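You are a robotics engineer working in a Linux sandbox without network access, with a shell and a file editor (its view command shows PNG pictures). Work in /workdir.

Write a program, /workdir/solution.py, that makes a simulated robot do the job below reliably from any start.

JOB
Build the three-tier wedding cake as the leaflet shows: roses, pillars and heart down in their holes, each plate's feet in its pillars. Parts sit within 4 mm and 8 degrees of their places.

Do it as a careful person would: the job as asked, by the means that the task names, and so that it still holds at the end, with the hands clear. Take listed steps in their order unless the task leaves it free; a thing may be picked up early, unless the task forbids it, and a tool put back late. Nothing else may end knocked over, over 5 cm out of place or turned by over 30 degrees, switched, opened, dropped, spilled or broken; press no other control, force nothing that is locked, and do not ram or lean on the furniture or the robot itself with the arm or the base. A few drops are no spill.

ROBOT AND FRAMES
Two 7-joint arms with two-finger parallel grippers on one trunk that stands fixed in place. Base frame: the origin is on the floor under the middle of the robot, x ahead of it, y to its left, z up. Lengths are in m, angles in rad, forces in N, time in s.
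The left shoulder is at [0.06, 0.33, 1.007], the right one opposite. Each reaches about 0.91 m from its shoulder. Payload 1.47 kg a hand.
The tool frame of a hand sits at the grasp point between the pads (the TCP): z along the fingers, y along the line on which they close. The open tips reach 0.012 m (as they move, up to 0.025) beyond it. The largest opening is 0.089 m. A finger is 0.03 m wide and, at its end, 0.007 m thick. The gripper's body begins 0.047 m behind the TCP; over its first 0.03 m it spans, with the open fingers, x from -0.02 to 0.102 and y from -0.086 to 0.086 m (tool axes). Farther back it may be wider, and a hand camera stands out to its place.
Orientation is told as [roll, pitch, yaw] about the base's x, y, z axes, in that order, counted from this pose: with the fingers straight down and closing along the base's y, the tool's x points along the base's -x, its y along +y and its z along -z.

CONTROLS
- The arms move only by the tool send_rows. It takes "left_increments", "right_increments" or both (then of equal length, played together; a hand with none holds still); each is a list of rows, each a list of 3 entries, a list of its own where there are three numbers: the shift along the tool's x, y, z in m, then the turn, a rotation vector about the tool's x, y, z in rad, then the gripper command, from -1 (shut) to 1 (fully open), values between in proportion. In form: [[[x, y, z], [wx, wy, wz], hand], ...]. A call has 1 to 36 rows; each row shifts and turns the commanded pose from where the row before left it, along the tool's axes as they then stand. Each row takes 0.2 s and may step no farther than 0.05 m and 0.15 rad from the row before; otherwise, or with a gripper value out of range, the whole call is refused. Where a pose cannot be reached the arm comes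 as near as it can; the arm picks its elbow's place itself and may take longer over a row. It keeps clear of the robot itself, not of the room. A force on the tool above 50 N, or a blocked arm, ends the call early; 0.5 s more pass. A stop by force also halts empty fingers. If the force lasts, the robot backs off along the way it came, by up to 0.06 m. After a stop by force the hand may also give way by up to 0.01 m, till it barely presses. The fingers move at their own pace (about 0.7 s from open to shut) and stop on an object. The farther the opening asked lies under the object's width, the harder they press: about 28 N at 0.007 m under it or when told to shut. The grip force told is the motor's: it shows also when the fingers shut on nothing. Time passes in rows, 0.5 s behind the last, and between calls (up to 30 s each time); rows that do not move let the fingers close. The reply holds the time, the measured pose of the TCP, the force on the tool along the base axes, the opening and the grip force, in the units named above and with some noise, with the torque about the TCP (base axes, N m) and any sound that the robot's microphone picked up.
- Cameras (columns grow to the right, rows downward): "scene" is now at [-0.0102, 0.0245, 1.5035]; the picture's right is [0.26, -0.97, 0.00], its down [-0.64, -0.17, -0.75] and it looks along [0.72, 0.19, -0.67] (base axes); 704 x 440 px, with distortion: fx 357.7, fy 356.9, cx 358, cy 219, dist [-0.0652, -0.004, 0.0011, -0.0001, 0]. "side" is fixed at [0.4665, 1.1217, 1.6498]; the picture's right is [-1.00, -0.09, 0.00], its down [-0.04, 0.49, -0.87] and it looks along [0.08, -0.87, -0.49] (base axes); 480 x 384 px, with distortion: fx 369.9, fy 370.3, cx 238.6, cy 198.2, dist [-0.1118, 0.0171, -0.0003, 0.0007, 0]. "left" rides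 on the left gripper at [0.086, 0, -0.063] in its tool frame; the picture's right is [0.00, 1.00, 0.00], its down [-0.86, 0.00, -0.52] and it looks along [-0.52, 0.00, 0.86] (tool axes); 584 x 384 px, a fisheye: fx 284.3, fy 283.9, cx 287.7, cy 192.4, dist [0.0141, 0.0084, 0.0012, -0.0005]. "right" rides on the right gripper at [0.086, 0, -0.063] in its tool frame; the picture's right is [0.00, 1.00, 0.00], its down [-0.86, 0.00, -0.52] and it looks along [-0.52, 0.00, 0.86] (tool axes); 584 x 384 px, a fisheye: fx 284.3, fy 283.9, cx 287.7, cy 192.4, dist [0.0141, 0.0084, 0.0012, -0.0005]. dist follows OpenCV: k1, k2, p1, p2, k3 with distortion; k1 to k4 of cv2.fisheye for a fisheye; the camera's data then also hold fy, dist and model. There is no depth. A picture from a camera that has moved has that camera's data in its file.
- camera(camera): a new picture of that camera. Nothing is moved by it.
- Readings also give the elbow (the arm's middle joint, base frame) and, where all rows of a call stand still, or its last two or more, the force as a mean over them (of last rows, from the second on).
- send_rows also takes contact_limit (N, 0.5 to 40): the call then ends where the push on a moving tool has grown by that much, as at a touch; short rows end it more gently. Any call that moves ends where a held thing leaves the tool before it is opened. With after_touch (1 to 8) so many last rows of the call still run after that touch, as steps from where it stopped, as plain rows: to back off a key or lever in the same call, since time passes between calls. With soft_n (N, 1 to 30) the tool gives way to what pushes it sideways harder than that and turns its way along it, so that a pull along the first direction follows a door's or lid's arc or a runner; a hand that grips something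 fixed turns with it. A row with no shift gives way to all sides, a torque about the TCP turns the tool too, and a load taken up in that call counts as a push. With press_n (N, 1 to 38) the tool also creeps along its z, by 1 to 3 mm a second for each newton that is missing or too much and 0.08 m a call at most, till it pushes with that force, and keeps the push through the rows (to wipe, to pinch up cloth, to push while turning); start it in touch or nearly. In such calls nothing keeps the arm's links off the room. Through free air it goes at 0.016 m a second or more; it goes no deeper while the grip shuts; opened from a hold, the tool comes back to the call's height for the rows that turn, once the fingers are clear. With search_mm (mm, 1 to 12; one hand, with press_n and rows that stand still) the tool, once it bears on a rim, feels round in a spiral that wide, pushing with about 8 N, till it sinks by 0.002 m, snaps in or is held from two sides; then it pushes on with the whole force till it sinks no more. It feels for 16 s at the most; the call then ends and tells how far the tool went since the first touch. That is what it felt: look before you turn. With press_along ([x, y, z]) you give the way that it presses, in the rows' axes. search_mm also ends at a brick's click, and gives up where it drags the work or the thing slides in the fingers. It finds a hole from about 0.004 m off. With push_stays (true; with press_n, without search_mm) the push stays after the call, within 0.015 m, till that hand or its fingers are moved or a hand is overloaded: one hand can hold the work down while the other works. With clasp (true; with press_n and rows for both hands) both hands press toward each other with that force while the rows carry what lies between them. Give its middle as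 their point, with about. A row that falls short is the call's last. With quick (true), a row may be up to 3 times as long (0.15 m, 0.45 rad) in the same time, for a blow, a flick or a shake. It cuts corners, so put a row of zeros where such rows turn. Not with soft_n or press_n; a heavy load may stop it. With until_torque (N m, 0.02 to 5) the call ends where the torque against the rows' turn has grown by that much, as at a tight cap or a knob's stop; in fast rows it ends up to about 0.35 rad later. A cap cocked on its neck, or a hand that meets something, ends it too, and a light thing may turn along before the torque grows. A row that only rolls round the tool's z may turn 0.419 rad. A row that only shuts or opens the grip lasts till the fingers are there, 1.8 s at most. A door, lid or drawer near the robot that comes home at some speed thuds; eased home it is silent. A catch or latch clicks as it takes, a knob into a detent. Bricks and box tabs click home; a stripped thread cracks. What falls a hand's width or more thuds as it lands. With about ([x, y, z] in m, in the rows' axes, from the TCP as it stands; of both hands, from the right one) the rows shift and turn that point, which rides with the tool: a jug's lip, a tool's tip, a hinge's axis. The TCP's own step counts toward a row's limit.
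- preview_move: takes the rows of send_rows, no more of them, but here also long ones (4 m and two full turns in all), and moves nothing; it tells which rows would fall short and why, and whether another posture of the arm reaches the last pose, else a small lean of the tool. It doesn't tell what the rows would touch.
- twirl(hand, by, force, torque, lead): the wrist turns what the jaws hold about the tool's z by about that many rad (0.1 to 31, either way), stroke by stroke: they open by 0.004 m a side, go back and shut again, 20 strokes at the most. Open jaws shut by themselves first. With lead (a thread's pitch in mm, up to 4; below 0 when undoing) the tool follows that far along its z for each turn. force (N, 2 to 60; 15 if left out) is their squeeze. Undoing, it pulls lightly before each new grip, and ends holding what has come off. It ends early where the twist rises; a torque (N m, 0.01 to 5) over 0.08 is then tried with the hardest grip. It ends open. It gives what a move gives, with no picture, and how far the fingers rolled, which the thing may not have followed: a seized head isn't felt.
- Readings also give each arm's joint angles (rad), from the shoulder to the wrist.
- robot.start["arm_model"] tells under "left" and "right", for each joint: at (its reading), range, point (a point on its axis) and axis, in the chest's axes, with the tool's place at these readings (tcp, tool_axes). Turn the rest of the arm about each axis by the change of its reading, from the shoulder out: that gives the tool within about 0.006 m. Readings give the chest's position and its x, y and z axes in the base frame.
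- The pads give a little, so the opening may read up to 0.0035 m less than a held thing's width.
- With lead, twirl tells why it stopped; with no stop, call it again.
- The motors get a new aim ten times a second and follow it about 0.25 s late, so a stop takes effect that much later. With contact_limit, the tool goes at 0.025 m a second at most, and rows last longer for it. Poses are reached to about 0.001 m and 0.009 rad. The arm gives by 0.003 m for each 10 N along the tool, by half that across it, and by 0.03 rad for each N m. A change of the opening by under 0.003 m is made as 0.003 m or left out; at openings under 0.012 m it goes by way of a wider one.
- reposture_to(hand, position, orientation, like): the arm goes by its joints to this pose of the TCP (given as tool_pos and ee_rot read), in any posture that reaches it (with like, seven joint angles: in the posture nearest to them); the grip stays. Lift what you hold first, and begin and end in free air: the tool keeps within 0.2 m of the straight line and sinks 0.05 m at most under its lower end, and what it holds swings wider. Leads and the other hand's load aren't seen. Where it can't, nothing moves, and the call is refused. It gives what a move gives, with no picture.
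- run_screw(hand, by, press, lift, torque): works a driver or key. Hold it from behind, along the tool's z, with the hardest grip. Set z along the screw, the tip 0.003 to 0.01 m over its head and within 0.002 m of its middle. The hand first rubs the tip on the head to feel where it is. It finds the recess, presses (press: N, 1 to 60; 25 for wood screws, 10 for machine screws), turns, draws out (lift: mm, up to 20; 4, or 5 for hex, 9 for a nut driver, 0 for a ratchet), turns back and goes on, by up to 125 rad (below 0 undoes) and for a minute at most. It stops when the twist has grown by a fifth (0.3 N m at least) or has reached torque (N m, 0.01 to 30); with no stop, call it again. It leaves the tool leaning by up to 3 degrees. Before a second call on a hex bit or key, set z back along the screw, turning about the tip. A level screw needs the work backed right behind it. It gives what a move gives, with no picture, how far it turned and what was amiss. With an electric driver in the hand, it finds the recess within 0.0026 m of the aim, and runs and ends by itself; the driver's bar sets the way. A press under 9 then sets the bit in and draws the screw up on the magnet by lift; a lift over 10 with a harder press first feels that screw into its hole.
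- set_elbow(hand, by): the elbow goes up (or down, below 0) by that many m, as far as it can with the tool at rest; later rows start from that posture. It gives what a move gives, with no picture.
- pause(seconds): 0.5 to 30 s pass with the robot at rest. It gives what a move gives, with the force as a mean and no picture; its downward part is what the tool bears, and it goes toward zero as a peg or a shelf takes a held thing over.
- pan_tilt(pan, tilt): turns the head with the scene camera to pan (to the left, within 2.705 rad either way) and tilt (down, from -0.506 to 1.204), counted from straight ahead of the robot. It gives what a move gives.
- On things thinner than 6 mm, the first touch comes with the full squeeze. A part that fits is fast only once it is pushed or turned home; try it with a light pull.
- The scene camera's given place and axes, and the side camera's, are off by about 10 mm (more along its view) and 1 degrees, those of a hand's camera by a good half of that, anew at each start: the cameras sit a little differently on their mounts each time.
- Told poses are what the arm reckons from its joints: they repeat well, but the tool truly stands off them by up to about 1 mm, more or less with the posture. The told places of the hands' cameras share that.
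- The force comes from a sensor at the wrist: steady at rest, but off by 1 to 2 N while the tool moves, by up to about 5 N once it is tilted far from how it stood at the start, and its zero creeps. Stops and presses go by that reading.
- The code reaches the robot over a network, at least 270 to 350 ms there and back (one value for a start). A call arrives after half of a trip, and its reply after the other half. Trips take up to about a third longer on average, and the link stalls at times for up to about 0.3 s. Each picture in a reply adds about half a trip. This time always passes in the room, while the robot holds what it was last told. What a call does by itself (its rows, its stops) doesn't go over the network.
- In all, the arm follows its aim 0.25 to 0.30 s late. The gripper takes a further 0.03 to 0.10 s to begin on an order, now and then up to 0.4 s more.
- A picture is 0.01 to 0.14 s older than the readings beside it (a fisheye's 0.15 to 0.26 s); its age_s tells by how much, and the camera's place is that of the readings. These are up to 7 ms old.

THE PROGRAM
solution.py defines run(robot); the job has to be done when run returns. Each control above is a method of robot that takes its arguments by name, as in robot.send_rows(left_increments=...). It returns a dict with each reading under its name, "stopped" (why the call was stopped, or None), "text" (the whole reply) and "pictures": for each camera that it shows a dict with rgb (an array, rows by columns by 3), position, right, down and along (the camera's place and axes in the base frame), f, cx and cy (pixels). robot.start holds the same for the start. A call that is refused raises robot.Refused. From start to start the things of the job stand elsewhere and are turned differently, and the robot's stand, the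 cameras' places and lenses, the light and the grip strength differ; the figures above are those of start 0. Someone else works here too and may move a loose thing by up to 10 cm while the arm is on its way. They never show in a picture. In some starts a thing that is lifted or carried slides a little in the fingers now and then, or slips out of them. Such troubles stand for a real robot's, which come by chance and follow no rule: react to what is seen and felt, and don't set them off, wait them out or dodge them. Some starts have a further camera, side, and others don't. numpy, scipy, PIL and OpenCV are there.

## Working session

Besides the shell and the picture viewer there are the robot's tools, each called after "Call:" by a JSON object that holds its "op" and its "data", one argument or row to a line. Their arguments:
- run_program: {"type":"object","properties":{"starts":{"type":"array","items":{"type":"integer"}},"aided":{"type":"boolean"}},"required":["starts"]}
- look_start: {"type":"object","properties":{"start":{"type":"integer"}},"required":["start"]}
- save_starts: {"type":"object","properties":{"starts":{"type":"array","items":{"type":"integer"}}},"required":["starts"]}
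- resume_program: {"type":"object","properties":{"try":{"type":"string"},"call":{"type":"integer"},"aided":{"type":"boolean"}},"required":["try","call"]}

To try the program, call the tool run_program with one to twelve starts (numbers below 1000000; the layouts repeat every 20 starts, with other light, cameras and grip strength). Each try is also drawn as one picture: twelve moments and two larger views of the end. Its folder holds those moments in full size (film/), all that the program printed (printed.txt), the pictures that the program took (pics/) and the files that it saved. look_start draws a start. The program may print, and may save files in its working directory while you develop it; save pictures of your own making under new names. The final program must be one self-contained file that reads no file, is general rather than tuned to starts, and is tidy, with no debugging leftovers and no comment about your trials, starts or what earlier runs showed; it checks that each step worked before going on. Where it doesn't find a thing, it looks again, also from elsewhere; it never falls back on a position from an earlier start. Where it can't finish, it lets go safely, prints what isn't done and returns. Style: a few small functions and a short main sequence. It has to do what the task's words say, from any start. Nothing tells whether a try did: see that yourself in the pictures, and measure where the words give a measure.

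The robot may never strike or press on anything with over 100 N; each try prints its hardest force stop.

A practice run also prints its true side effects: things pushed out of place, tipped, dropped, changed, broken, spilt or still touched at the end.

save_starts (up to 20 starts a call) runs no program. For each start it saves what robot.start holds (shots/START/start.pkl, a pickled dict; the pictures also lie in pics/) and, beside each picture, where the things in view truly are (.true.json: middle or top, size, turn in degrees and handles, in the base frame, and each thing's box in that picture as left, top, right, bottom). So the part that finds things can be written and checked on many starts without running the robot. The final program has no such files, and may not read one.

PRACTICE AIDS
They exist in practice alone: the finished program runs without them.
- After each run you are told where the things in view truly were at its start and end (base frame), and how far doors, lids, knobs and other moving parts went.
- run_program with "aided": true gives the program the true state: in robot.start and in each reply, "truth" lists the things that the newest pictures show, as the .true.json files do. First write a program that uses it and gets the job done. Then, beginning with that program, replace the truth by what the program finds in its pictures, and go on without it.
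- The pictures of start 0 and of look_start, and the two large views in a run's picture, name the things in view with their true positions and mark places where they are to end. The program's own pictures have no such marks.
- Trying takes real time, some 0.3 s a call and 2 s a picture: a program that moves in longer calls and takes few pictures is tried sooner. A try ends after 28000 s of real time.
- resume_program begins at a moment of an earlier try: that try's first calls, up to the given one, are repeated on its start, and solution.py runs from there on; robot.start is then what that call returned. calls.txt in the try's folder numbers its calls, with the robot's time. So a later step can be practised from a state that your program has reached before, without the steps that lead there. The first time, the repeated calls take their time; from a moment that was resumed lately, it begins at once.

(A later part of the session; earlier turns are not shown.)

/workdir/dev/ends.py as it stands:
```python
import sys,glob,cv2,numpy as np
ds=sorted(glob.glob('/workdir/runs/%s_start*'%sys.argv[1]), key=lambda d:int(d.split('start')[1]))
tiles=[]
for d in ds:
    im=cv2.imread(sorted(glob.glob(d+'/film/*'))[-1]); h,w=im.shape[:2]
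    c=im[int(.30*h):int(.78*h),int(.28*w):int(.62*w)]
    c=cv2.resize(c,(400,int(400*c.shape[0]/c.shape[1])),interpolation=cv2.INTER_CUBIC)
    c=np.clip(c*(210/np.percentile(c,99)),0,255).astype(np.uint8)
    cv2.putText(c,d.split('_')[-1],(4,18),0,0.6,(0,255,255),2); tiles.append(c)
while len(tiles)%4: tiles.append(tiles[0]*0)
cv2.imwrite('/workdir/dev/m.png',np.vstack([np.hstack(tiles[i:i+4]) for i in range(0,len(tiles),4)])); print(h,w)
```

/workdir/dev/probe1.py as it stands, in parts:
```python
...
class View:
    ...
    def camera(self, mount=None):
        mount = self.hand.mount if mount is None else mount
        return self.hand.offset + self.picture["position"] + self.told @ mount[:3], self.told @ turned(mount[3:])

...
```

```bash
cd /workdir && cat src/d_work.py src/z_dev.py; cat mk.sh dev/ends.py dev/res.py dev/probe1.py
```

```text
# ---------------------------------------------------------------- survey

def overview(hand, attempt):
    """Three pictures of the hand's half of the table, from other places at each attempt."""
    views, shift = [], (0.0, 0.0, 0.0) if attempt == 0 else 0.035 * level(2.4 * attempt) + 0.02 * UP
    for x, y, heading in ((0.60, 0.42, 0), (0.58, 0.29, 0), (0.57, 0.15, -10)):
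        place = np.array([x, y * hand.side, USUAL_WORK_HEIGHT + 0.15]) + shift
        hand.travel((place, aim(radians(heading) * hand.side, radians(57))))
        views.append(hand.look())
    return views


def first_found(findings, name):
    found = next(filter(None, findings), None)
    if found is None:
        raise Trouble(f"the {name} was not found")
    return found


def circle_tier(hand, tier):
    """Pictures of the bottom tier from several sides; the last shows the fingertips against its icing."""
    heading = hand.heading_to(tier.at)
    poses = [facing(tier.at, aim(heading, radians(tilt), radians(roll) * hand.side), distance, up, aside * hand.side)
             for tilt, roll, distance, up, aside in ((55, 0, 0.27, 8, 28), (60, 35, 0.23, 8, 0), (60, -35, 0.23, 8, 0),
                                                     (75, 0, 0.26, 0, 0), (55, 0, 0.27, 8, -28))]
    poses.append(facing(tier.at - 0.035 * tier.axes[:, 0], aim(tier.yaw, radians(60)), 0.19, up=-8))
    hand.travel(poses[0])
    views = [hand.look()]
    for pose in poses[1:]:
        hand.move(pose)
        views.append(hand.look())
    hand.move(hand.raised(0.04))
    return views


def calibrate(hand, views):
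    """Learns the camera's mounting and the arm's offset from the bottom tier's holes and the fingertips."""
    scene, points = hand.scene, table_grid(USUAL_WORK_HEIGHT, 0.001)
    tier = first_found((search_tier(view, BOTTOM, points) for view in views[::-1]), BOTTOM.name)
    views = views + circle_tier(hand, tier)
    hand.white += np.median(views[-1].colours(grid(tier.at + 0.03 * tier.axes[:, 0], 0.03, 0.002)), axis=(0, 1))
    seen = [(view, search_tier(view, BOTTOM, grid(tier.at, 0.14, 0.001), tier.yaw)) for view in views]
    sightings = [s for view, rough in seen if rough for s in sight_holes(view, rough)]
    if len(sightings) < 25:
        raise Trouble(f"the {hand.name} camera could not be calibrated")
    tier = fit_mount(hand, tier, sightings)
    sightings = [s for view in views for s in sight_holes(view, tier, 0.003)]
    tier = fit_mount(hand, tier, sightings, (views[-1], *sight_fingertips(views[-1])))
    bottom = scene.tiers.setdefault(BOTTOM, tier)
    log(hand.name, "bottom", tier.at, np.degrees(tier.yaw), "offset", (bottom.at - tier.at) * 1e3)  # DEV
    if norm(bottom.at - tier.at) > 0.006:
        bottom.settle(tier)  # it was moved since the other hand saw it
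    hand.offset, hand.calibrated = bottom.at - tier.at, True
    hand.goal, scene.mat = (hand.goal[0] + hand.offset, hand.goal[1]), bottom.at[2] - BOTTOM.height


def find_tiers(views, scene):
    """Finds the tiers that still stand on the table."""
    bottom, riser_top = scene.tiers[BOTTOM], scene.mat + RISER_HEIGHT
    empty = min(6, len(bottom.holes()[0]) - len(bottom.pegs))
    if empty > 2:
        points = table_grid(bottom.at[2], 0.001)
        findings = (search_tier(view, BOTTOM, points, bottom.yaw, empty) for view in views[::-1])
        seen = next(filter(None, findings), bottom)
        if norm((seen.at - bottom.at)[:2]) > 0.005 and abs(seen.at[2] - bottom.at[2]) < 0.01:
            bottom.settle(Tier(BOTTOM, np.r_[seen.at[:2], bottom.at[2]], seen.yaw))
    if not scene.is_placed(MIDDLE):
        points = table_grid(riser_top + MIDDLE.height, 0.001)
        findings = (search_tier(view, MIDDLE, points, bottom.yaw) for view in views)
        scene.tiers[MIDDLE] = first_found(findings, MIDDLE.name)
        scene.tiers[MIDDLE].at[2] = riser_top + MIDDLE.height
    if not scene.is_placed(TOP):
        others = [bottom, scene.tiers[MIDDLE]]
        scene.tiers[TOP] = first_found([search_top_tier(views, riser_top + TOP.height, others)], TOP.name)
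    scene.stands += [(*tier.at[:2], 0.035, riser_top) for tier in scene.tiers.values() if not tier.placed]
    log("tiers", *[t.at for t in scene.tiers.values()])  # DEV


def find_pegs(views, scene):
    """Finds the pegs that still stand in their holders."""
    seat, scene.pegs = scene.mat + HOLDER_HEIGHT, []
    for kind in PEG_KINDS:
        taken = [(t.at, t.kind.cake) for t in scene.tiers.values()] + [(p.at, p.kind.radius) for p in scene.pegs]
        scene.pegs += search_pegs(views, kind, seat, scene.left_over(kind), taken)
    scene.stands += [(*peg.at[:2], 0.038, seat) for peg in scene.pegs]


def survey(hands, scene, attempt):
    """Looks over the table with both hands and finds all that is not yet built in."""
    views = []
    for hand in hands:
        hand.set_gap(0.0)
        if attempt == 0:
            hand.unfold()
    for hand in hands:
        views += overview(hand, attempt)
        if not hand.calibrated:
            calibrate(hand, views[-3:])
        hand.rest()
    find_tiers(views, scene)
    find_pegs(views, scene)


# ---------------------------------------------------------------- pegs

PEG_AHEAD = 0.011  # a peg is held this far ahead of the TCP, at the fingers' lowest corner
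Grip = namedtuple("Grip", "hand pick put")


def peg_pose(kind, seat, axes):
    return seat + kind.grip * UP - PEG_AHEAD * level(bearing(axes[:, 2])), axes


def peg_gap(kind):
    return 2 * kind.radius + 0.011


def nearer_first(hands, place):
    return sorted(hands, key=lambda hand: norm(place - hand.arm.shoulder))


def best_axes(hand, peg, seat, tilt, headings):
    """Cost and tool axes of the roomiest reachable way to hold a peg at a seat, or None."""
    options = []
    for heading in headings:
        axes = aim(heading, tilt)
        gaps = hand.gaps(peg_pose(peg.kind, seat, axes), peg_gap(peg.kind), peg)
        if gaps.min() > 0.001:
            options.append((np.clip(0.008 - gaps, 0, None).max(initial=0, where=gaps > 0.0032) * 100
                            + abs(heading - hand.heading_to(seat)), axes))
    options.sort(key=lambda option: option[0])
    return next((o for o in options[:4] if hand.arm.posture(*peg_pose(peg.kind, seat, o[1])) is not None), None)


def plan_grip(hands, peg, hole, yaw):
    """Chooses the hand and the tool's axes for taking a peg and for putting it in."""
    def headings(hand, seat, facing_yaw):
        return [facing_yaw] if peg.kind is HEART else hand.heading_to(seat) + radians(np.arange(-42, 43, 6))

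    for hand in nearer_first(hands, peg.at):
        for tilt in radians((57, 52, 62, 47)):
            pick = best_axes(hand, peg, peg.at, tilt, headings(hand, peg.at, peg.yaw))
            put = pick and best_axes(hand, peg, hole, tilt, headings(hand, hole, yaw))
            if put:
                log("plan", hand.name, np.degrees([tilt, bearing(pick[1][:, 2]), bearing(put[1][:, 2])]), pick[0], put[0])  # DEV
                return Grip(hand, pick[1], put[1])
    raise Trouble(f"no hand can bring the {peg.kind.name} to its hole")


def above(hand, kind, seat, axes):
    """The pose with the camera straight over a peg and the fingers clear of it."""
    camera = axes @ (CAMERA_AT + [-0.86 * hand.mount[1] - 0.52 * hand.mount[2], hand.mount[0], 0])
    return seat + (kind.height + 0.038) * UP - camera * [1, 1, 0], axes


def look_for_peg(hand, kind, near, axes):
    """The place and yaw of a peg seen from above, at a second look from higher up if need be."""
    place, _ = above(hand, kind, near, axes)
    for rise in (0.0, 0.025):
        if norm(place + rise * UP - hand.goal[0]) > 0.002:
            hand.move((np.r_[hand.goal[0][:2], place[2] + rise], axes), (place + rise * UP, axes), step=0.012)
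        found = centre_peg(hand.look(), kind, near)
        if found:
            return found
    raise Trouble(f"the {kind.name} does not stand where it should")


def holds(hand, kind):
    return abs(hand.gap - 2 * kind.radius) < 0.006


def take_peg(hand, peg, axes):
    """Looks at the peg from above, grips it and draws it out. Returns its seat in the tool frame."""
    kind = peg.kind
    hand.travel(above(hand, kind, peg.at, axes))
    hand.set_gap(peg_gap(kind))
    peg.at, peg.yaw = look_for_peg(hand, kind, peg.at, axes)
    axes = axes if kind is not HEART else turned((peg.yaw - bearing(axes[:, 2])) * UP) @ axes
    place, _ = peg_pose(kind, peg.at, axes)
    hand.move((np.r_[place[:2], hand.goal[0][2] - 0.005], axes), (place, axes), step=0.012)
    hand.set_gap(0.0)
    if not holds(hand, kind):
        raise Trouble(f"the {kind.name} was not gripped")
    hand.look()  # DEV
    seat = hand.axes.T @ (peg.at - hand.place) * [1, 0, 1]
    hand.load = peg
    hand.load_points = seat + box_points((-0.008, 0.008), (-0.008, 0.008), (-kind.pin, 0.0)) @ axes
    hand.move(hand.raised(kind.pin + 0.012), step=0.01)
    return seat


def sight_hole(hand, tier, number, seat, axes):
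    """Brings the held peg before a hole of the tier and returns where that hole is seen."""
    seated = tier.holes()[0][number] - axes @ seat
    start = seated - 0.075 * level(bearing(axes[:, 2]))
    rise = next(rise for rise in np.arange(hand.load.kind.pin + 0.012, 0.5, 0.005) if all(
        hand.gaps((place + rise * UP, axes), hand.gap).min() > 0.01 for place in np.linspace(start, seated, 6)))
    hand.travel((start + rise * UP, axes))
    sightings = [s for s in sight_holes(hand.look(), tier) if s[1] not in tier.pegs]
    if not sightings:
        raise Trouble(f"the {tier.kind.name}'s holes are not where they were")
    seen = fit_tier(tier, sightings, np.array([0.005, 0.005, 0.0005, 1e-4, 1e-4, 0.01]))
    log("refresh", len(sightings), (seen.at - tier.at) * 1e3, np.degrees(seen.yaw), misfit(seen, sightings).round(1))  # DEV
    return seen.holes()[0][number]


def probe_offsets():
    """Places to try around a hole, nearest first."""
    rings = ((0.0, 1), (0.003, 6), (0.0057, 12), (0.0084, 18))
    return [radius * level(2 * np.pi * (i / count - 0.25)) for radius, count in rings for i in range(count)]


def push_peg(hand, kind, seated):
    """Lowers the held peg, yielding to the hole's chamfer. Returns how far it stays short of its seat."""
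    (place, axes), free, short = seated, hand.force, kind.pin
    for limit in (2.5, 4.0, 5.0, 5.0, 5.0):
        hand.follow(between(hand.goal, (place - 0.001 * UP, axes), 0.0015, 1), contact_limit=limit)
        gain, short = short - (hand.place[2] - place[2]), hand.place[2] - place[2]
        log("probe", kind.name, (place - seated[0]) * 1e3, "short", short * 1e3, hand.force - free)  # DEV
        if short < 0.005 or gain < (0.002 if limit < 3 else 0.0005):
            break
        push = (hand.force - free) * [1, 1, 0]
        give = 0.0006 * push / max(1.0, norm(push) / 1.5)
        place = place + give
        hand.follow([(hand.goal[0] + give, axes)])
    return short


def insert_peg(hand, kind, seated):
    """Brings the held peg down into its hole, feeling around where it meets the rim, and lets go."""
    place, axes = seated
    for offset in probe_offsets():
        over = place + offset + (kind.pin + 0.005) * UP
        height = max(over[2], hand.goal[0][2] - 0.001)
        hand.move((np.r_[hand.goal[0][:2], height], axes), (np.r_[over[:2], height], axes), (over, axes), step=0.02)
        log("try", offset * 1e3)  # DEV
        short = push_peg(hand, kind, (place + offset, axes))
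        if not holds(hand, kind):
            raise Trouble(f"the {kind.name} slipped out of the fingers")
        if short < kind.pin / 2:
            hand.release(peg_gap(kind))
            return
    raise Trouble(f"the {kind.name} did not go into its hole")


def place_peg(hands, peg, tier, number):
    """Moves a peg into the tier's hole of this number, or else back into its holder."""
    kind = peg.kind
    log("=== peg", kind.name, peg.at, "->", tier.holes()[0][number])  # DEV
    hand, pick, put = plan_grip(hands, peg, tier.holes()[0][number], tier.yaw)
    hands[hand is hands[0]].rest()
    seat = take_peg(hand, peg, pick)
    try:
        hole = sight_hole(hand, tier, number, seat, put)
        insert_peg(hand, kind, (hole - put @ seat, put))
    except Trouble:
        if holds(hand, kind):
            hand.travel((peg.at - pick @ seat + (kind.pin + 0.012) * UP, pick))
            insert_peg(hand, kind, (peg.at - pick @ seat, pick))
        raise
    hand.scene.pegs.remove(peg)
    if norm(look_for_peg(hand, kind, hole, put)[0] - hole) > 0.006:
        raise Trouble(f"the {kind.name} does not stand in its hole")
    tier.pegs[number] = kind


def fill_holes(hands, tier, kinds):
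    """Puts pegs into the holes given as {number: kind}, the holes farthest from the hand first."""
    def spare(kind):
        pegs = [peg for peg in hands[0].scene.pegs if peg.kind is kind]
        return first_found(sorted(pegs, key=lambda peg: norm(peg.at - tier.at)), kind.name)

    def distance(number):
        return norm(tier.holes()[0][number] - nearer_first(hands, spare(kinds[number]).at)[0].arm.shoulder)

    for number in sorted(kinds.keys() - tier.pegs.keys(), key=distance, reverse=True):
        place_peg(hands, spare(kinds[number]), tier, number)
    checkpoint(hands, kinds[max(kinds)].name)  # DEV




import pickle  # DEV
np.set_printoptions(precision=4, suppress=True, linewidth=220)  # DEV
KEPT = [0]  # DEV
def log(*a):  # DEV
    with open("log.txt", "a") as f: print(*[round(float(x), 4) if isinstance(x, (float, np.floating)) else x for x in a], file=f)  # DEV
def keep(hand, view):  # DEV
    KEPT[0] += 1; log("   picture", KEPT[0], hand.name)  # DEV
    pickle.dump(dict(picture=view.picture, name=hand.name, pose=hand.pose, gap=hand.gap, mount=hand.mount, offset=hand.offset, white=hand.white), open("v%03d.pkl" % KEPT[0], "wb"))  # DEV
RESUME = None  # DEV
def checkpoint(hands, name):  # DEV
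    sc = hands[0].scene  # DEV
    d = dict(mat=sc.mat, stands=sc.stands, tiers=[(t.kind.name, t.at, t.axes, t.placed, {n: k.name for n, k in t.pegs.items()}) for t in sc.tiers.values()], pegs=[(p.kind.name, p.at, p.yaw) for p in sc.pegs],  # DEV
             hands=[(h.mount, h.offset, h.white, h.opening, h.arm.__dict__) for h in hands])  # DEV
    pickle.dump(d, open("state_%s.pkl" % name.replace(" ", "_"), "wb")); log("CHECKPOINT", name, max(h.reply["clock"] for h in hands))  # DEV
def resumed(robot):  # DEV
    import base64; d = pickle.loads(base64.b64decode(RESUME)); sc = Scene(); sc.mat, sc.stands = d["mat"], d["stands"]  # DEV
    K = {k.name: k for k in (RED, PINK, YELLOW, LONG, SHORT, HEART, BOTTOM, MIDDLE, TOP)}  # DEV
    for n, at, axes, placed, pegs in d["tiers"]: t = sc.tiers[K[n]] = Tier(K[n], at, 0); t.axes, t.placed, t.pegs = axes, placed, {i: K[k] for i, k in pegs.items()}  # DEV
    for n, at, yaw in d["pegs"]: p = Peg(K[n], at); p.yaw = yaw; sc.pegs.append(p)  # DEV
    hands, reply = [], robot.pause(seconds=0.5)  # DEV
    for name, (mount, offset, white, opening, arm) in zip(("left", "right"), d["hands"]):  # DEV
< truncated lines 304-1229 >
....0057, 12), (0.0084, 18))
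    return [radius * level(2 * np.pi * (i / count - 0.25)) for radius, count in rings for i in range(count)]


def push_peg(hand, kind, seated):
    """Lowers the held peg, yielding to the hole's chamfer. Returns how far it stays short of its seat."""
    (place, axes), free, short = seated, hand.force, kind.pin
    for limit in (2.5, 4.0, 5.0, 5.0, 5.0):
        hand.follow(between(hand.goal, (place - 0.001 * UP, axes), 0.0015, 1), contact_limit=limit)
        gain, short = short - (hand.place[2] - place[2]), hand.place[2] - place[2]
        if short < 0.005 or gain < (0.002 if limit < 3 else 0.0005):
            break
        push = (hand.force - free) * [1, 1, 0]
        give = 0.0006 * push / max(1.0, norm(push) / 1.5)
        place = place + give
        hand.follow([(hand.goal[0] + give, axes)])
    return short


def insert_peg(hand, kind, seated):
    """Brings the held peg down into its hole, feeling around where it meets the rim, and lets go."""
    place, axes = seated
    for offset in probe_offsets():
        over = place + offset + (kind.pin + 0.005) * UP
        height = max(over[2], hand.goal[0][2] - 0.001)
        hand.move((np.r_[hand.goal[0][:2], height], axes), (np.r_[over[:2], height], axes), (over, axes), step=0.02)
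        short = push_peg(hand, kind, (place + offset, axes))
        if not holds(hand, kind):
            raise Trouble(f"the {kind.name} slipped out of the fingers")
        if short < kind.pin / 2:
            hand.release(peg_gap(kind))
            return
    raise Trouble(f"the {kind.name} did not go into its hole")


def place_peg(hands, peg, tier, number):
    """Moves a peg into the tier's hole of this number, or else back into its holder."""
    kind = peg.kind
    hand, pick, put = plan_grip(hands, peg, tier.holes()[0][number], tier.yaw)
    hands[hand is hands[0]].rest()
    seat = take_peg(hand, peg, pick)
    try:
        hole = sight_hole(hand, tier, number, seat, put)
        insert_peg(hand, kind, (hole - put @ seat, put))
    except Trouble:
        if holds(hand, kind):
            hand.travel((peg.at - pick @ seat + (kind.pin + 0.012) * UP, pick))
            insert_peg(hand, kind, (peg.at - pick @ seat, pick))
        raise
    hand.scene.pegs.remove(peg)
    if norm(look_for_peg(hand, kind, hole, put)[0] - hole) > 0.006:
        raise Trouble(f"the {kind.name} does not stand in its hole")
    tier.pegs[number] = kind


def fill_holes(hands, tier, kinds):
    """Puts pegs into the holes given as {number: kind}, the holes farthest from the hand first."""
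    def spare(kind):
        pegs = [peg for peg in hands[0].scene.pegs if peg.kind is kind]
        return first_found(sorted(pegs, key=lambda peg: norm(peg.at - tier.at)), kind.name)

    def distance(number):
        return norm(tier.holes()[0][number] - nearer_first(hands, spare(kinds[number]).at)[0].arm.shoulder)

    for number in sorted(kinds.keys() - tier.pegs.keys(), key=distance, reverse=True):
        place_peg(hands, spare(kinds[number]), tier, number)


# ---------------------------------------------------------------- tiers

SLOWLY = dict(step=0.004, turn=0.04)
HOVER = 0.012  # how far over its seat a tier is lined up


class Rim:
    """The place on a standing tier's plate where a hand takes it, and the hand's poses there.

    The riser is so low that the hand has to come in steeply, with the fingers passing beside the cake.
    """

    BITE = 0.027  # how far the lower finger's inner edge reaches past the rim
    STEEP, GAP = radians(34), 0.0267
    LEAN = radians(16.5)  # of a tier that rests on its riser's edge and the mat

    def __init__(self, hand, tier):
        self.side, self.heading = hand.side, -hand.side * radians(32)
        plate, cake = tier.kind.plate, tier.kind.cake + 0.0024
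        reach = self.BITE * np.cos(self.STEEP) + self.GAP * np.sin(self.STEEP)
        slant = np.arccos((plate ** 2 + reach ** 2 - cake ** 2) / (2 * plate * reach))
        self.inward = level(self.heading - self.side * slant)
        self.beside = level(self.heading - self.side * np.pi / 2)
        self.span = plate + tier.kind.riser - 0.003
        self.edge = tier.at - tier.kind.height * UP + (self.span - plate) * self.inward + 0.002 * self.beside
        self.tipped = np.arcsin(0.026 / self.span)
        self.leaning = self.span - 2 * plate + RISER_HEIGHT / np.sin(self.LEAN)
        self.slide = self.push = self.swing = 0.0  # of the plate, and of the fingers on the plate

    def pose(self, gap=PLATE_THICKNESS, pitch=0.0, tip=0.0, under=0.0):
        """The lower finger under the rim, with the plate tipped over the riser's far edge."""
        tipped = turned(np.cross(UP, self.inward) * tip)
        rim = self.edge - (self.span - self.slide - self.push) * tipped @ self.inward - under * UP
        axes = tipped @ aim(self.heading - self.side * self.swing, np.pi / 2 - pitch, -self.side * np.pi / 2)
        return rim - axes @ [-FINGER_HALF_WIDTH, -self.side * gap / 2, tip_length(gap) - self.BITE], axes


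def watch(hand, target):
    """Takes up a pose that shows a tier's top at this place."""
    hand.travel(facing(target, aim(hand.heading_to(target), radians(52)), 0.21, up=13))
    hand.set_gap(0.0)


def measure_tier(view, tier, loose=False):
    """A tier's pose from a view of it. Only a loose one may lean or stand at another height."""
    rough = search_tier(view, tier.kind, grid(tier.at, 0.11, 0.001), tier.yaw) if tier.kind.pillars else None
    if rough:
        tier = shifted(tier, np.r_[(rough.at - tier.at) * [1, 1, loose], 0, 0, rough.yaw - tier.yaw])
    rise, lean = (0.005, 0.05) if loose and rough else (0.0002, 1e-4)
    for within in (0.007 if rough else 0.02, 0.004):
        sightings = sight_holes(view, tier, within)
        if not sightings:
            raise Trouble(f"the {tier.kind.name} is not where it should be")
        tier = fit_tier(tier, sightings, np.array([0.01, 0.01, rise, lean, lean, 0.05]))
    if not tier.kind.pillars:
        tier.axes = turned((garland_yaw(view, tier) - tier.yaw) * UP) @ tier.axes
    return tier


def measure_sockets(view, below, pillar):
    """The middle of the four pillars' tops."""
    shifts = grid(pillar.height * UP, 0.026, 0.0003)
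    score = np.mean([socket_score(view, pillar, hole + shifts) for hole in below.pillar_holes()], axis=0)
    value, shift = peak(score * (norm(shifts[..., :2], axis=-1) < 0.01), shifts)
    if value < 0.35:
        raise Trouble(f"the {pillar.name}s are not where they should be")
    return below.at + shift


def reach_rim(hand, rim):
    """Brings the fingers over and under the rim."""
    place, axes = rim.pose(rim.GAP, rim.STEEP, under=0.0015)
    outside = place - 0.027 * rim.beside
    hand.set_gap(rim.GAP)
    hand.travel((outside + 0.1 * UP, axes))
    hand.move((outside, axes), step=0.015)
    hand.move((place, axes), step=0.003)


def slide_tier(hand, rim, lean):
    """Slides the tipped tier over its riser's edge till it leans on the mat, or back again."""
    for part, tip in ((0.5, radians(15)), (1.0, rim.LEAN) if lean else (0.0, rim.tipped)):
        rim.slide = part * rim.leaning
        hand.move(rim.pose(tip=tip), **SLOWLY)


def deepen_bite(hand, rim):
    """Takes the leaning tier's rim again over its whole width, till a trial lift leaves it firm."""
    for push in (0.008, 0.011, 0.014):
        poses = []
        for rim.push, rim.swing in np.linspace((rim.push, rim.swing), (push, radians(12)), 4):
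            poses.append(rim.pose(0.012, radians(3), rim.LEAN, under=0.0025))
        hand.opening = 0.012
        hand.move(*poses, step=0.002, turn=0.025)
        hand.opening = 0.0
        hand.move(rim.pose(tip=rim.LEAN))
        hand.move(rim.pose(tip=radians(9), under=-0.02), **SLOWLY)
        if hand.gap < 0.0044:
            return
        hand.move(rim.pose(tip=rim.LEAN), **SLOWLY)


def lift_tier(hand, tier, rim):
    """Pinches the rim, tips the tier up and lifts it level. Returns where it is likely to be then."""
    hand.set_gap(0.0)
    hand.move(rim.pose(tip=rim.tipped), **SLOWLY)
    if tier.kind is MIDDLE:
        slide_tier(hand, rim, lean=True)
        deepen_bite(hand, rim)
    hand.move(rim.pose(under=-0.05), **SLOWLY)
    if not 0.002 < hand.gap < 0.0052:
        hand.move(rim.pose(tip=rim.LEAN if rim.slide else rim.tipped), **SLOWLY)
        raise Trouble(f"the {tier.kind.name} is not held firmly")
    lifted = Tier(tier.kind, tier.at + (rim.slide + rim.push + 0.008) * rim.inward + 0.05 * UP,
                  tier.yaw + hand.side * radians(6))
    radius, height = tier.kind.plate, tier.kind.height
    outline = box_points((-radius, radius), (-radius, radius), (-height - FOOT_LENGTH, -height))
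    outline = lifted.at + outline[norm(outline[:, :2], axis=1) < radius + 0.005]
    hand.load, hand.load_points = tier, (outline - hand.place) @ hand.axes
    return lifted


def put_back(hand, rim):
    """Stands the tier on its riser again and draws the fingers out."""
    if hand.load:
        hand.carry(rim.pose(under=-0.05))
        hand.move(rim.pose(tip=rim.LEAN if rim.slide else rim.tipped), **SLOWLY)
    if rim.slide:
        rim.push = 0.004
        slide_tier(hand, rim, lean=False)
    hand.release(rim.GAP)
    hand.move(rim.pose(rim.GAP, rim.STEEP), **SLOWLY)
    hand.move((hand.goal[0] - 0.03 * rim.inward, hand.goal[1]), step=0.006)


def bringing(hand, tier, goal, rise):
    """The hand's pose that brings the tier it holds to so far over a goal."""
    turn = goal.axes @ tier.axes.T
    return goal.at + rise * UP - turn @ (tier.at - hand.goal[0]), turn @ hand.goal[1]


def hover_tier(hand, helper, goal, over_hand):
    """Steers the held tier to just over a goal by the other hand's camera.

    A single hole doesn't tell its height; that is taken to be `over_hand` above the hand's.
    """
    for _ in range(2):
        expected = Tier(goal.kind, np.r_[goal.at[:2], hand.place[2] + over_hand], goal.yaw)
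        seen = measure_tier(helper.look(), expected, loose=True)
        hand.move(bringing(hand, seen, goal, HOVER), step=0.004, turn=0.02)


def seat_tier(hand, helper, lifted, goal):
    """Lowers the held tier's feet into the sockets and lets go. Returns the tier as it is seen then."""
    hand.carry(bringing(hand, lifted, goal, 2 * HOVER))
    over_hand = goal.kind.height - PLATE_THICKNESS / 2
    for offset in probe_offsets()[:1] + probe_offsets()[:13]:
        hover_tier(hand, helper, shifted(goal, np.r_[offset, 0, 0, 0]), over_hand)
        hovering = hand.goal
        hand.follow(between(hovering, hand.raised(-HOVER - 0.003), 0.001, 1), contact_limit=4)
        short = hand.place[2] - hovering[0][2] + HOVER
        if short < FOOT_LENGTH / 2:
            hand.set_gap(0.014)
            seen = measure_tier(helper.look(), goal, loose=True)
            if norm(seen.at - goal.at) < 0.0035 and norm(turn_of(seen.axes @ goal.axes.T)[:2]) < radians(1.5):
                return seen
            hand.set_gap(0.0)
        elif short > FOOT_LENGTH - 0.001:  # the feet stand on the pillars' rims, which tells their height
            over_hand -= min(short - FOOT_LENGTH - 0.0005, 0.003)
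        hand.move(hovering, **SLOWLY)
    raise Trouble(f"the {goal.kind.name}'s feet did not go into the pillars")


def place_tier(hands, tier, below, pillar):
    """Stands a tier on the pillars of the one below, or else back on its riser."""
    if tier.placed:
        return
    hand, helper = nearer_first(hands, tier.at)
    watch(hand, tier.at)
    watch(helper, below.at + (pillar.height + tier.kind.height - 0.005) * UP)
    goal = Tier(tier.kind, measure_sockets(helper.look(), below, pillar) + tier.kind.height * UP, below.yaw)
    tier.settle(measure_tier(hand.look(), tier))
    rim = Rim(hand, tier)
    reach_rim(hand, rim)
    try:
        seen = seat_tier(hand, helper, lift_tier(hand, tier, rim), goal)
    except Trouble:
        put_back(hand, rim)
        raise
    tier.settle(seen)
    tier.at[2], tier.placed = goal.at[2], True
    hand.release(0.014)
    outward = level(bearing(hand.place - tier.at))
    hand.move((hand.goal[0] + 0.05 * outward, hand.goal[1]), step=0.008)
    if norm(measure_tier(helper.look(), tier, loose=True).at - tier.at) > 0.004:
        raise Trouble(f"the {tier.kind.name} shifted as the hand left it")


# ---------------------------------------------------------------- the job

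ATTEMPTS = 6


def build(hands, scene):
    """The leaflet's steps in their order. Steps that are done already are passed over."""
    bottom, middle, top = (scene.tiers[kind] for kind in (BOTTOM, MIDDLE, TOP))
    fill_holes(hands, bottom, {0: RED, 1: PINK, 2: PINK, 3: PINK, 4: PINK})
    fill_holes(hands, bottom, dict.fromkeys(range(5, 9), LONG))
    place_tier(hands, middle, bottom, LONG)
    fill_holes(hands, middle, dict.fromkeys(range(4), YELLOW))
    fill_holes(hands, middle, dict.fromkeys(range(4, 8), SHORT))
    place_tier(hands, top, middle, SHORT)
    fill_holes(hands, top, {0: HEART})


def withdraw(robot, hands):
    """Opens the fingers a little and takes both hands away."""
    for hand in hands:
        with suppress(Trouble, robot.Refused):
            hand.release(max(hand.opening, hand.gap + 0.01))
            hand.rest(back_out=0.04)


def report(scene):
    undone = [f"{scene.left_over(kind)} x {kind.name}" for kind in PEG_KINDS if scene.left_over(kind)]
    undone += [kind.name for kind in (MIDDLE, TOP) if not scene.is_placed(kind)]
    print("Not in place: " + ", ".join(undone) if undone else "The cake is built.")


def run(robot):
    scene = Scene()
    hands = [Hand(robot, name, scene) for name in ("left", "right")]
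    for attempt in range(ATTEMPTS):
        try:
            survey(hands, scene, attempt)
            build(hands, scene)
            break
        except (Trouble, robot.Refused) as trouble:
            print("Trouble:", trouble)
        finally:
            withdraw(robot, hands)
    report(scene)


def tell(robot, hand, tag):
    r = robot.camera(camera="right")
    for t in r.get("truth", []):
        if t["name"].startswith("top"):
            print(tag, t["centre"], t["yaw"], t["tilt"], "in tool", (hand.axes.T @ (np.array(t["centre"]) - hand.place) * 1e3).round(1), "gap", hand.gap, "F", hand.force)
            return
    print(tag, "not listed", hand.gap, hand.force)


def run(robot):
    scene = Scene()
    hand = Hand.__new__(Hand)
    hand.robot, hand.name, hand.scene, hand.offset, hand.side = robot, "right", scene, np.zeros(3), -1
    hand.read(robot.pause(seconds=0.5)); hand.goal, hand.opening = hand.pose, 0.0
    rim = Rim(hand, Tier(TOP, [0.83, -0.23, 0.819], 0))
    a, b = rim.pose(tip=rim.tipped), rim.pose(under=-0.05)
    goal = hand.place + b[0] - a[0], b[1]
    tell(robot, hand, "tipped")
    for i, pose in enumerate(between(hand.goal, goal, 0.004, 0.04)):
        print(hand.follow([pose])); tell(robot, hand, i)
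    robot.camera(camera="scene")
```

```bash
cd /workdir && cat dev/ends.py; cat dev/res.py; cat mk.sh; sed -n 22,39p src/z_dev.py; ls runs/037_start4100 runs/037_start4100/film; cat dev/measure.py | tail -30
```

```text
import sys,glob,cv2,numpy as np
ds=sorted(glob.glob('/workdir/runs/%s_start*'%sys.argv[1]), key=lambda d:int(d.split('start')[1]))
tiles=[]
for d in ds:
    im=cv2.imread(sorted(glob.glob(d+'/film/*'))[-1]); h,w=im.shape[:2]
    c=im[int(.30*h):int(.78*h),int(.28*w):int(.62*w)]
    c=cv2.resize(c,(400,int(400*c.shape[0]/c.shape[1])),interpolation=cv2.INTER_CUBIC)
    c=np.clip(c*(210/np.percentile(c,99)),0,255).astype(np.uint8)
    cv2.putText(c,d.split('_')[-1],(4,18),0,0.6,(0,255,255),2); tiles.append(c)
while len(tiles)%4: tiles.append(tiles[0]*0)
cv2.imwrite('/workdir/dev/m.png',np.vstack([np.hstack(tiles[i:i+4]) for i in range(0,len(tiles),4)])); print(h,w)
import base64,sys,os
run,n=sys.argv[1:3]; d=f'/workdir/runs/{run}/'
os.system('cd /workdir; ./mk.sh '+' '.join(sys.argv[3:]))
open('/workdir/solution.py','a').write('RESUME = %r\n' % base64.b64encode(open(d+'state_%s.pkl'%n,'rb').read()))
t=[float(l.split()[-1]) for l in open(d+'log.txt') if l.startswith('CHECKPOINT '+n.replace('_',' '))][-1]
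print([l.strip() for l in open(d+'calls.txt') if abs(float(l.split()[1])-t)<0.06])
#!/bin/bash
# mk.sh [final|extra.py]
cd /workdir/src
if [ "$1" = final ]; then cat [a-y]_*.py | grep -v '# DEV$' > ../solution.py; else cat [a-z]_*.py $1 > ../solution.py; fi
cd ..; python -c "import solution"; wc -l solution.py
    hands, reply = [], robot.pause(seconds=0.5)  # DEV
    for name, (mount, offset, white, opening, arm) in zip(("left", "right"), d["hands"]):  # DEV
        h = Hand.__new__(Hand); h.robot, h.name, h.scene, h.mount, h.offset, h.white, h.opening = robot, name, sc, mount, offset, white, opening  # DEV
        h.calibrated = True; h.arm = Arm.__new__(Arm); h.arm.__dict__ = arm; h.side = h.arm.side; h.load, h.load_points = None, np.zeros((0, 3)); h.read(reply); h.goal = h.pose; hands.append(h)  # DEV
    return hands  # DEV
def run_resumed(robot):  # DEV
    hands = resumed(robot); scene = hands[0].scene  # DEV
    for attempt in range(ATTEMPTS):  # DEV
        try:  # DEV
            if attempt: survey(hands, scene, attempt)  # DEV
            build(hands, scene); break  # DEV
        except (Trouble, robot.Refused) as trouble:  # DEV
            print("Trouble:", trouble); log("TROUBLE", trouble)  # DEV
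            for hand in hands: hand.look()  # DEV
            robot.camera(camera="scene")  # DEV
        finally:  # DEV
            withdraw(robot, hands)  # DEV
    report(scene)  # DEV
runs/037_start4100:
calls.txt
film
film.png
pics
printed.txt
solution.py

runs/037_start4100/film:
00_0s.png
01_37s.png
02_62s.png
03_103s.png
04_131s.png
05_186s.png
06_238s.png
07_332s.png
08_410s.png
09_567s.png
10_668s.png
11_746s.png
def run(robot):
    seen = {}
    for tilt in (0.12, 0.08, 0.04, 0.0):
        robot.pan_tilt(pan=0.04, tilt=tilt)
        for t in robot.camera(camera="scene").get("truth", []):
            seen[t["name"], str(t["centre"])] = t
    for t in seen.values():
        if any(w in t["name"] for w in ("tier", "heart", "short")):
            print(t["name"], t["centre"], "yaw", t["yaw"], "tilt", t["tilt"], t["foot_top_z"])
```

```bash
cd /workdir && sed -i 's/c=im\[int(.30\*h):int(.78\*h),int(.28\*w):int(.62\*w)\]/c=im[int(.14*h):int(.72*h),int(.26*w):int(.66*w)]/' dev/ends.py && python dev/ends.py 037
```

```text
400 640
```

View /workdir/dev/m.png

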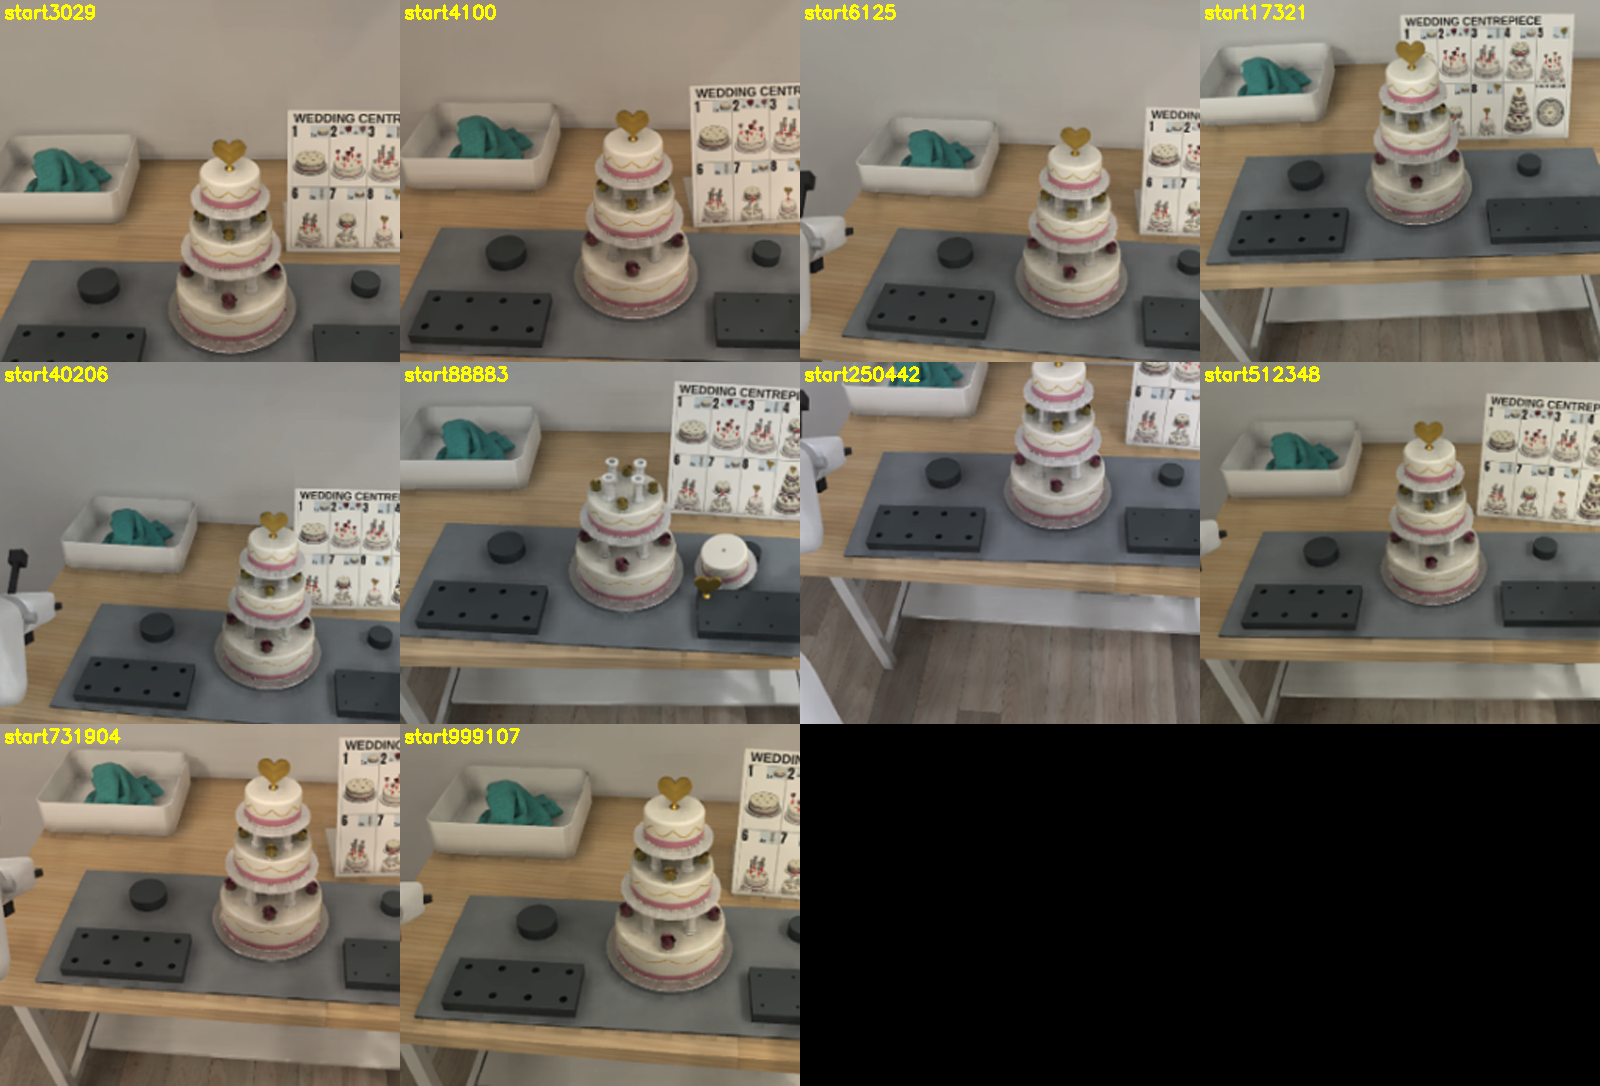

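```bash
cd /workdir && cat dev/bite.py; for d in runs/03[128]_start*; do echo -n "$d: "; awk '/=== tier/{printf " | %s", $3} /held/{printf " %s%s%s%s", $2,$3" ",$4" ",$5}' $d/log.txt; echo; done; cat runs/039_start88883/printed.txt | head -20
```

```text
import sys,glob,re,pickle; sys.path.insert(0,'/workdir/dev')
from off import *
from solution import *
num=lambda s:np.array([float(x) for x in s.split()])
for d in sorted(sum([glob.glob('/workdir/runs/%s_start*'%r) for r in sys.argv[1:]],[])):
    L=open(d+'/log.txt').read().split('\n')
    try: i=next(k for k,l in enumerate(L) if l.startswith('=== tier middle'))
    except StopIteration: continue
    j=next((k for k in range(i,len(L)) if L[k].startswith(('sockets','TROUBLE'))),len(L))
    rows=[l for l in L[i:j] if l.startswith('left rows')][-8:]
    F=np.array([num(re.search(r'F \[(.*?)\]',l).group(1)) for l in rows]); gap=[float(re.search(r'gap (\S+)',l).group(1)) for l in rows]
    s=''
    m=[k for k in range(j,len(L)) if L[k].startswith('measured middle')]
    if m:
        at,rv=[num(x) for x in re.findall(r'\[(.*?)\]',L[m[0]])[:2]]
        n=int(next(l for l in L[m[0]:] if 'picture' in l).split()[1])
        place,axes=pickle.load(open(d+'/v%03d.pkl'%n,'rb'))['pose']
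        R=turned(np.radians(rv)); c=axes.T@(at-0.058*R[:,2]-place)
        dz=max(0,c[2]-0.024); rC=np.hypot(-c[0]-0.015,dz)
        s='centre in tool %s rC %.1f lean %s'%((c*1e3).round(1),rC*1e3,np.degrees(np.arcsin(axes.T@R[:,2]*[1,0,1]))[[0,2]].round(1))
    print(d[-11:],'dFz',(F[1:,2]-F[0,2]).round(1),'gap',gap[-1],s)
runs/031_start28: 
runs/031_start51: 
runs/031_start54: 
runs/031_start56: 
runs/031_start57: 
runs/031_start62: 
runs/032_start60:  | middle [-76.855.9 60.6]  [-77.355.5 60.5]  | top [-70.3-53.8 35.7]  [-70.1-54.1 35.7] 
runs/032_start63:  | middle [-72.455.3 64.8]  [-72.254.9 65. ] | top [-69.-54.1 38.9]  [-68.-54.1 38.4] 
runs/032_start64:  | middle [-74.255. 63.9]  [-74.554.9 64. ] | top [-70.7-54.4 39.2]  [-70.2-53.9 39.4] 
runs/032_start65:  | middle [-77.455.5 58.9]  [-77.455.9 58.6]  | top [-68.5-54.1 34.6]  [-68.8-54.1 34.5] 
runs/032_start66:  | middle [-76.356.1 62.3]  [-77.56.2 62.8]  | top [-69.-53.6 38.9]  [-69.1-53.9 38. ]
runs/032_start67:  | middle [-74.956.1 62.1]  [-74.756. 62.3]  | top [-70.8-54.2 40.2]  [-70.3-54. 40.3] 
runs/032_start68:  | middle [-75.255.3 60. ] [-75.455. 60.1]  | top [-69.1-54.2 35.4]  [-69.-53.8 35.7] 
runs/032_start69:  | middle [-78.555.2 59.2]  [-78.854.7 59.4]  | top [-70.6-54.1 35.3]  [-70.-53.9 35.3] 
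runs/038_start88883:  | middle [-77.156.2 60.4]  [-78.255.4 60.3]  | top [-72.-54.3 33.4]  [-71.8-54.2 33.2] 
tipped not listed 0.0041 [-0.7 -0.8  0.2]
None
0 not listed 0.0041 [-0.8 -1.1 -0.9]
None
1 not listed 0.0041 [-0.8 -1.  -1.1]
None
2 not listed 0.0041 [-0.7 -0.9 -1. ]
stopped in row 1 (right hand): the held thing left the tool; the commanded pose is now the measured one
3 not listed 0.0 [-0.8 -1.2  0.5]
stopped in row 1 (right hand): the held thing left the tool; the commanded pose is now the measured one
4 not listed 0.0 [-0.7 -1.2  0.4]
None
5 not listed 0.0 [-0.7 -1.2  0.3]
None
6 not listed 0.0 [-0.7 -1.1  0.6]
None
7 not listed 0.0 [-0.8 -1.   0.5]awk: fatal: cannot open file `runs/031_start28/log.txt' for reading: No such file or directory
awk: fatal: cannot open file `runs/031_start51/log.txt' for reading: No such file or directory
awk: fatal: cannot open file `runs/031_start54/log.txt' for reading: No such file or directory
awk: fatal: cannot open file `runs/031_start56/log.txt' for reading: No such file or directory
awk: fatal: cannot open file `runs/031_start57/log.txt' for reading: No such file or directory
awk: fatal: cannot open file `runs/031_start62/log.txt' for reading: No such file or directory
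```

```bash
cd /workdir && sed -n 388,402p runs/037_start88883/calls.txt | cut -c1-200; awk '/=== tier top/{f=1} f' runs/038_start88883/log.txt | cut -c1-210 | sed -n 12,34p
```

```text
388 683.2 s send_rows
389 685.1 s reposture_to
390 686.7 s reposture_to
391 687.8 s send_rows
392 690.3 s send_rows
393 693.3 s send_rows
394 694.6 s send_rows
395 697.9 s send_rows
396 700.4 s send_rows
397 701.7 s send_rows
398 705.8 s send_rows
399 707.9 s send_rows
400 709.1 s send_rows
401 711.0 s send_rows
402 713.9 s reposture_to
garland 0.0027 0.7408
measured top tier [ 0.8284 -0.2335  0.819 ] [ 0.      0.     -1.1031] 1 0.0
right rows 1 at [ 0.7085 -0.248   0.887 ] err [0.1313 0.18   0.0723] q [ 0.15  0.47 -0.02  2.17 -0.   -0.41  0.02] F [-0.7 -1.1  0.7] gap 0.0267 t 700.9 G 0.0 
right reposture [ 0.7781 -0.2863  0.8789] err [-0.7469  1.2067 -0.1271] q [-0.48  0.74  0.66  1.82  0.4  -0.13 -0.12] dq 0.02 gap 0.0267 t 703.6 
right reposture [ 0.849  -0.3258  0.8719] err [-0.325   1.0335  0.7736] q [-0.47  0.97  0.64  1.37  0.74  0.22  0.06] dq 0.01 gap 0.0267 t 705.9 
right rows 1 at [ 0.849  -0.3257  0.8718] err [-0.325   1.1335  0.6736] q [-0.47  0.97  0.64  1.37  0.74  0.22  0.06] F [-1.  -1.   0.4] gap 0.0267 t 707.0 G 0.1 
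right rows 7 at [ 0.8496 -0.3275  0.772 ] err [ 0.275  -0.6665  0.8736] q [-0.49  1.22  0.73  1.28  0.73  0.13 -0.12] F [-0.7 -1.1  0.8] gap 0.0267 t 709.4 G 0.1 
right rows 10 at [ 0.8357 -0.3044  0.7723] err [ 0.6828 -0.4638  1.1736] q [-0.52  1.21  0.81  1.37  0.76  0.04 -0.18] F [-0.8 -0.8  1.3] gap 0.0267 t 712.3 G 0.1 
   picture 97 right
right rows 1 at [ 0.8376 -0.3065  0.7759] err [ 2.2414 -2.3319  4.1868] q [-0.53  1.22  0.83  1.37  0.76  0.02 -0.19] F [ 1.6 -2.2  4.7] gap 0.0081 t 714.4 G 27.8 
right rows 12 at [ 0.8299 -0.303   0.7932] err [-0.1133 -0.4529 -0.5744] q [-0.88  1.8   1.48  1.52  0.36 -0.15 -0.8 ] F [-0.8 -0.4  0.4] gap 0.0041 t 717.7 G 26.3 
right rows 8 at [ 0.8296 -0.3081  0.8146] err [ 0.2224 -0.6398 -0.3875] q [-0.93  1.98  1.61  1.51  0.37 -0.02 -0.78] F [-1.  -1.3 -0.9] gap 0.0041 t 720.2 G 25.7 
right rows 33 at [ 0.7834 -0.0531  1.0181] err [-0.003   0.1725 -0.6935] q [-0.48  1.75  1.86  1.68  0.32 -0.58 -0.56] F [-1.  -1.1 -0.9] gap 0.0041 t 728.1 G 26.0 
   picture 98 right
   picture 99 left
garland 0.0019 6.6405
measured top tier [0.7668 0.0247 1.0721] [0.     0.     4.6605] 1 0.0
  held [-72.  -54.3  33.4]
right rows 6 at [ 0.7828 -0.0504  1.0063] err [-0.6919  0.2467 -1.0355] q [-0.4   1.82  1.88  1.67  0.16 -0.73 -0.51] F [-1.1 -1.1 -1. ] gap 0.0041 t 731.3 G 26.3 
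   picture 100 left
garland 0.0024 -0.5091
measured top tier [0.7752 0.0285 1.0603] [ 0.      0.     -2.4891] 1 0.0
  held [-71.8 -54.2  33.2]
```

```bash
cd /workdir && ls runs/039_start88883/pics | head -40; python - <<'E'
import cv2,glob,numpy as np
fs=sorted(glob.glob('/workdir/runs/039_start88883/pics/*right.png'))
print(len(fs))
ims=[cv2.imread(f) for f in fs[-9:]]
sel=[ims[0],ims[3],ims[4],ims[8]]
sel=[np.clip(i*(230/np.percentile(i,99.5)),0,255).astype(np.uint8) for i in sel]
cv2.imwrite('/workdir/dev/m.png',np.vstack([np.hstack(sel[:2]),np.hstack(sel[2:])]))
E
```

```text
448_right.json
448_right.png
450_right.json
450_right.png
452_right.json
452_right.png
455_right.json
455_right.png
457_right.json
457_right.png
459_right.json
459_right.png
461_right.json
461_right.png
463_right.json
463_right.png
465_right.json
465_right.png
466_scene.json
466_scene.png
9
```

View /workdir/dev/m.png

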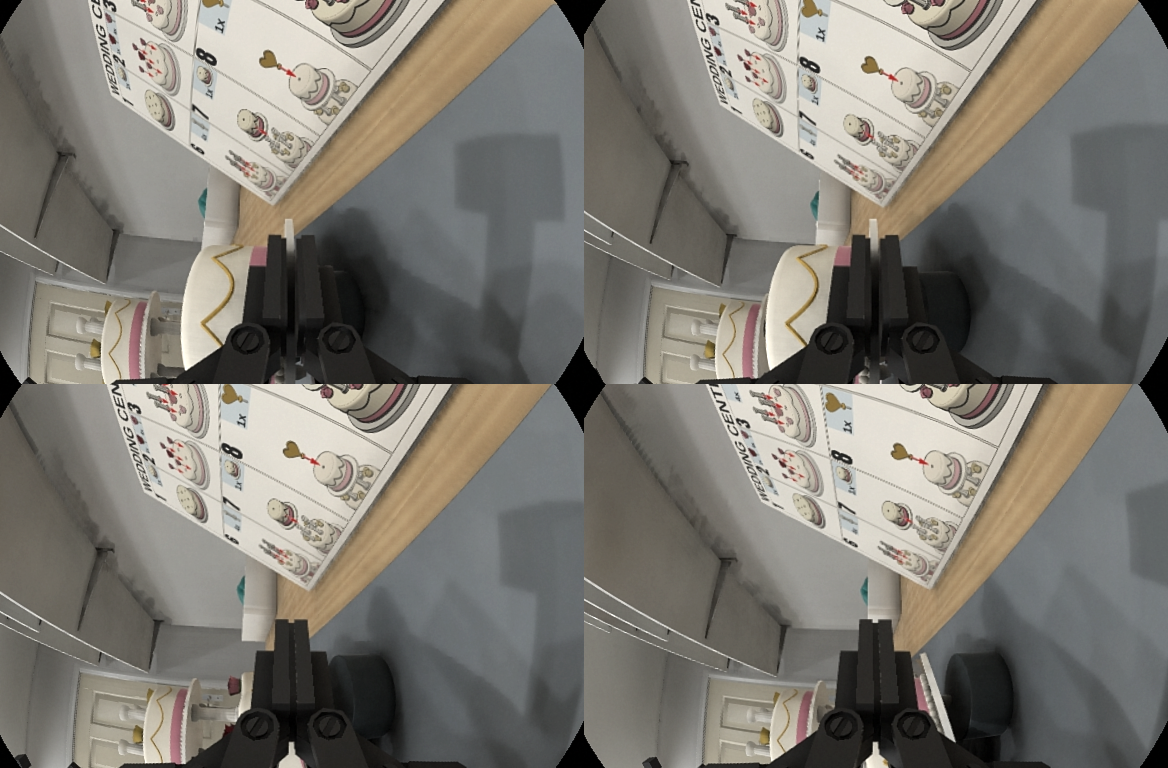

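```bash
cd /workdir && cp -r src dev/src_037 && cat > src/x6.py <<'E'


def truth(robot, tag, words=("top t", "middle t", "riser", "bottom t")):
    for t in robot.camera(camera="scene").get("truth", []):
        if any(w in t["name"] for w in words):
            print(tag, {k: v for k, v in t.items() if k != "box"})


def run(robot):
    robot.send_rows(right_increments=[[[0.01, 0, -0.02], [0, 0, 0], -1]] * 4)
    robot.pan_tilt(pan=-0.2, tilt=0.7)
    truth(robot, "after")
E
./mk.sh x6.py
```

```text
1283 solution.py
```

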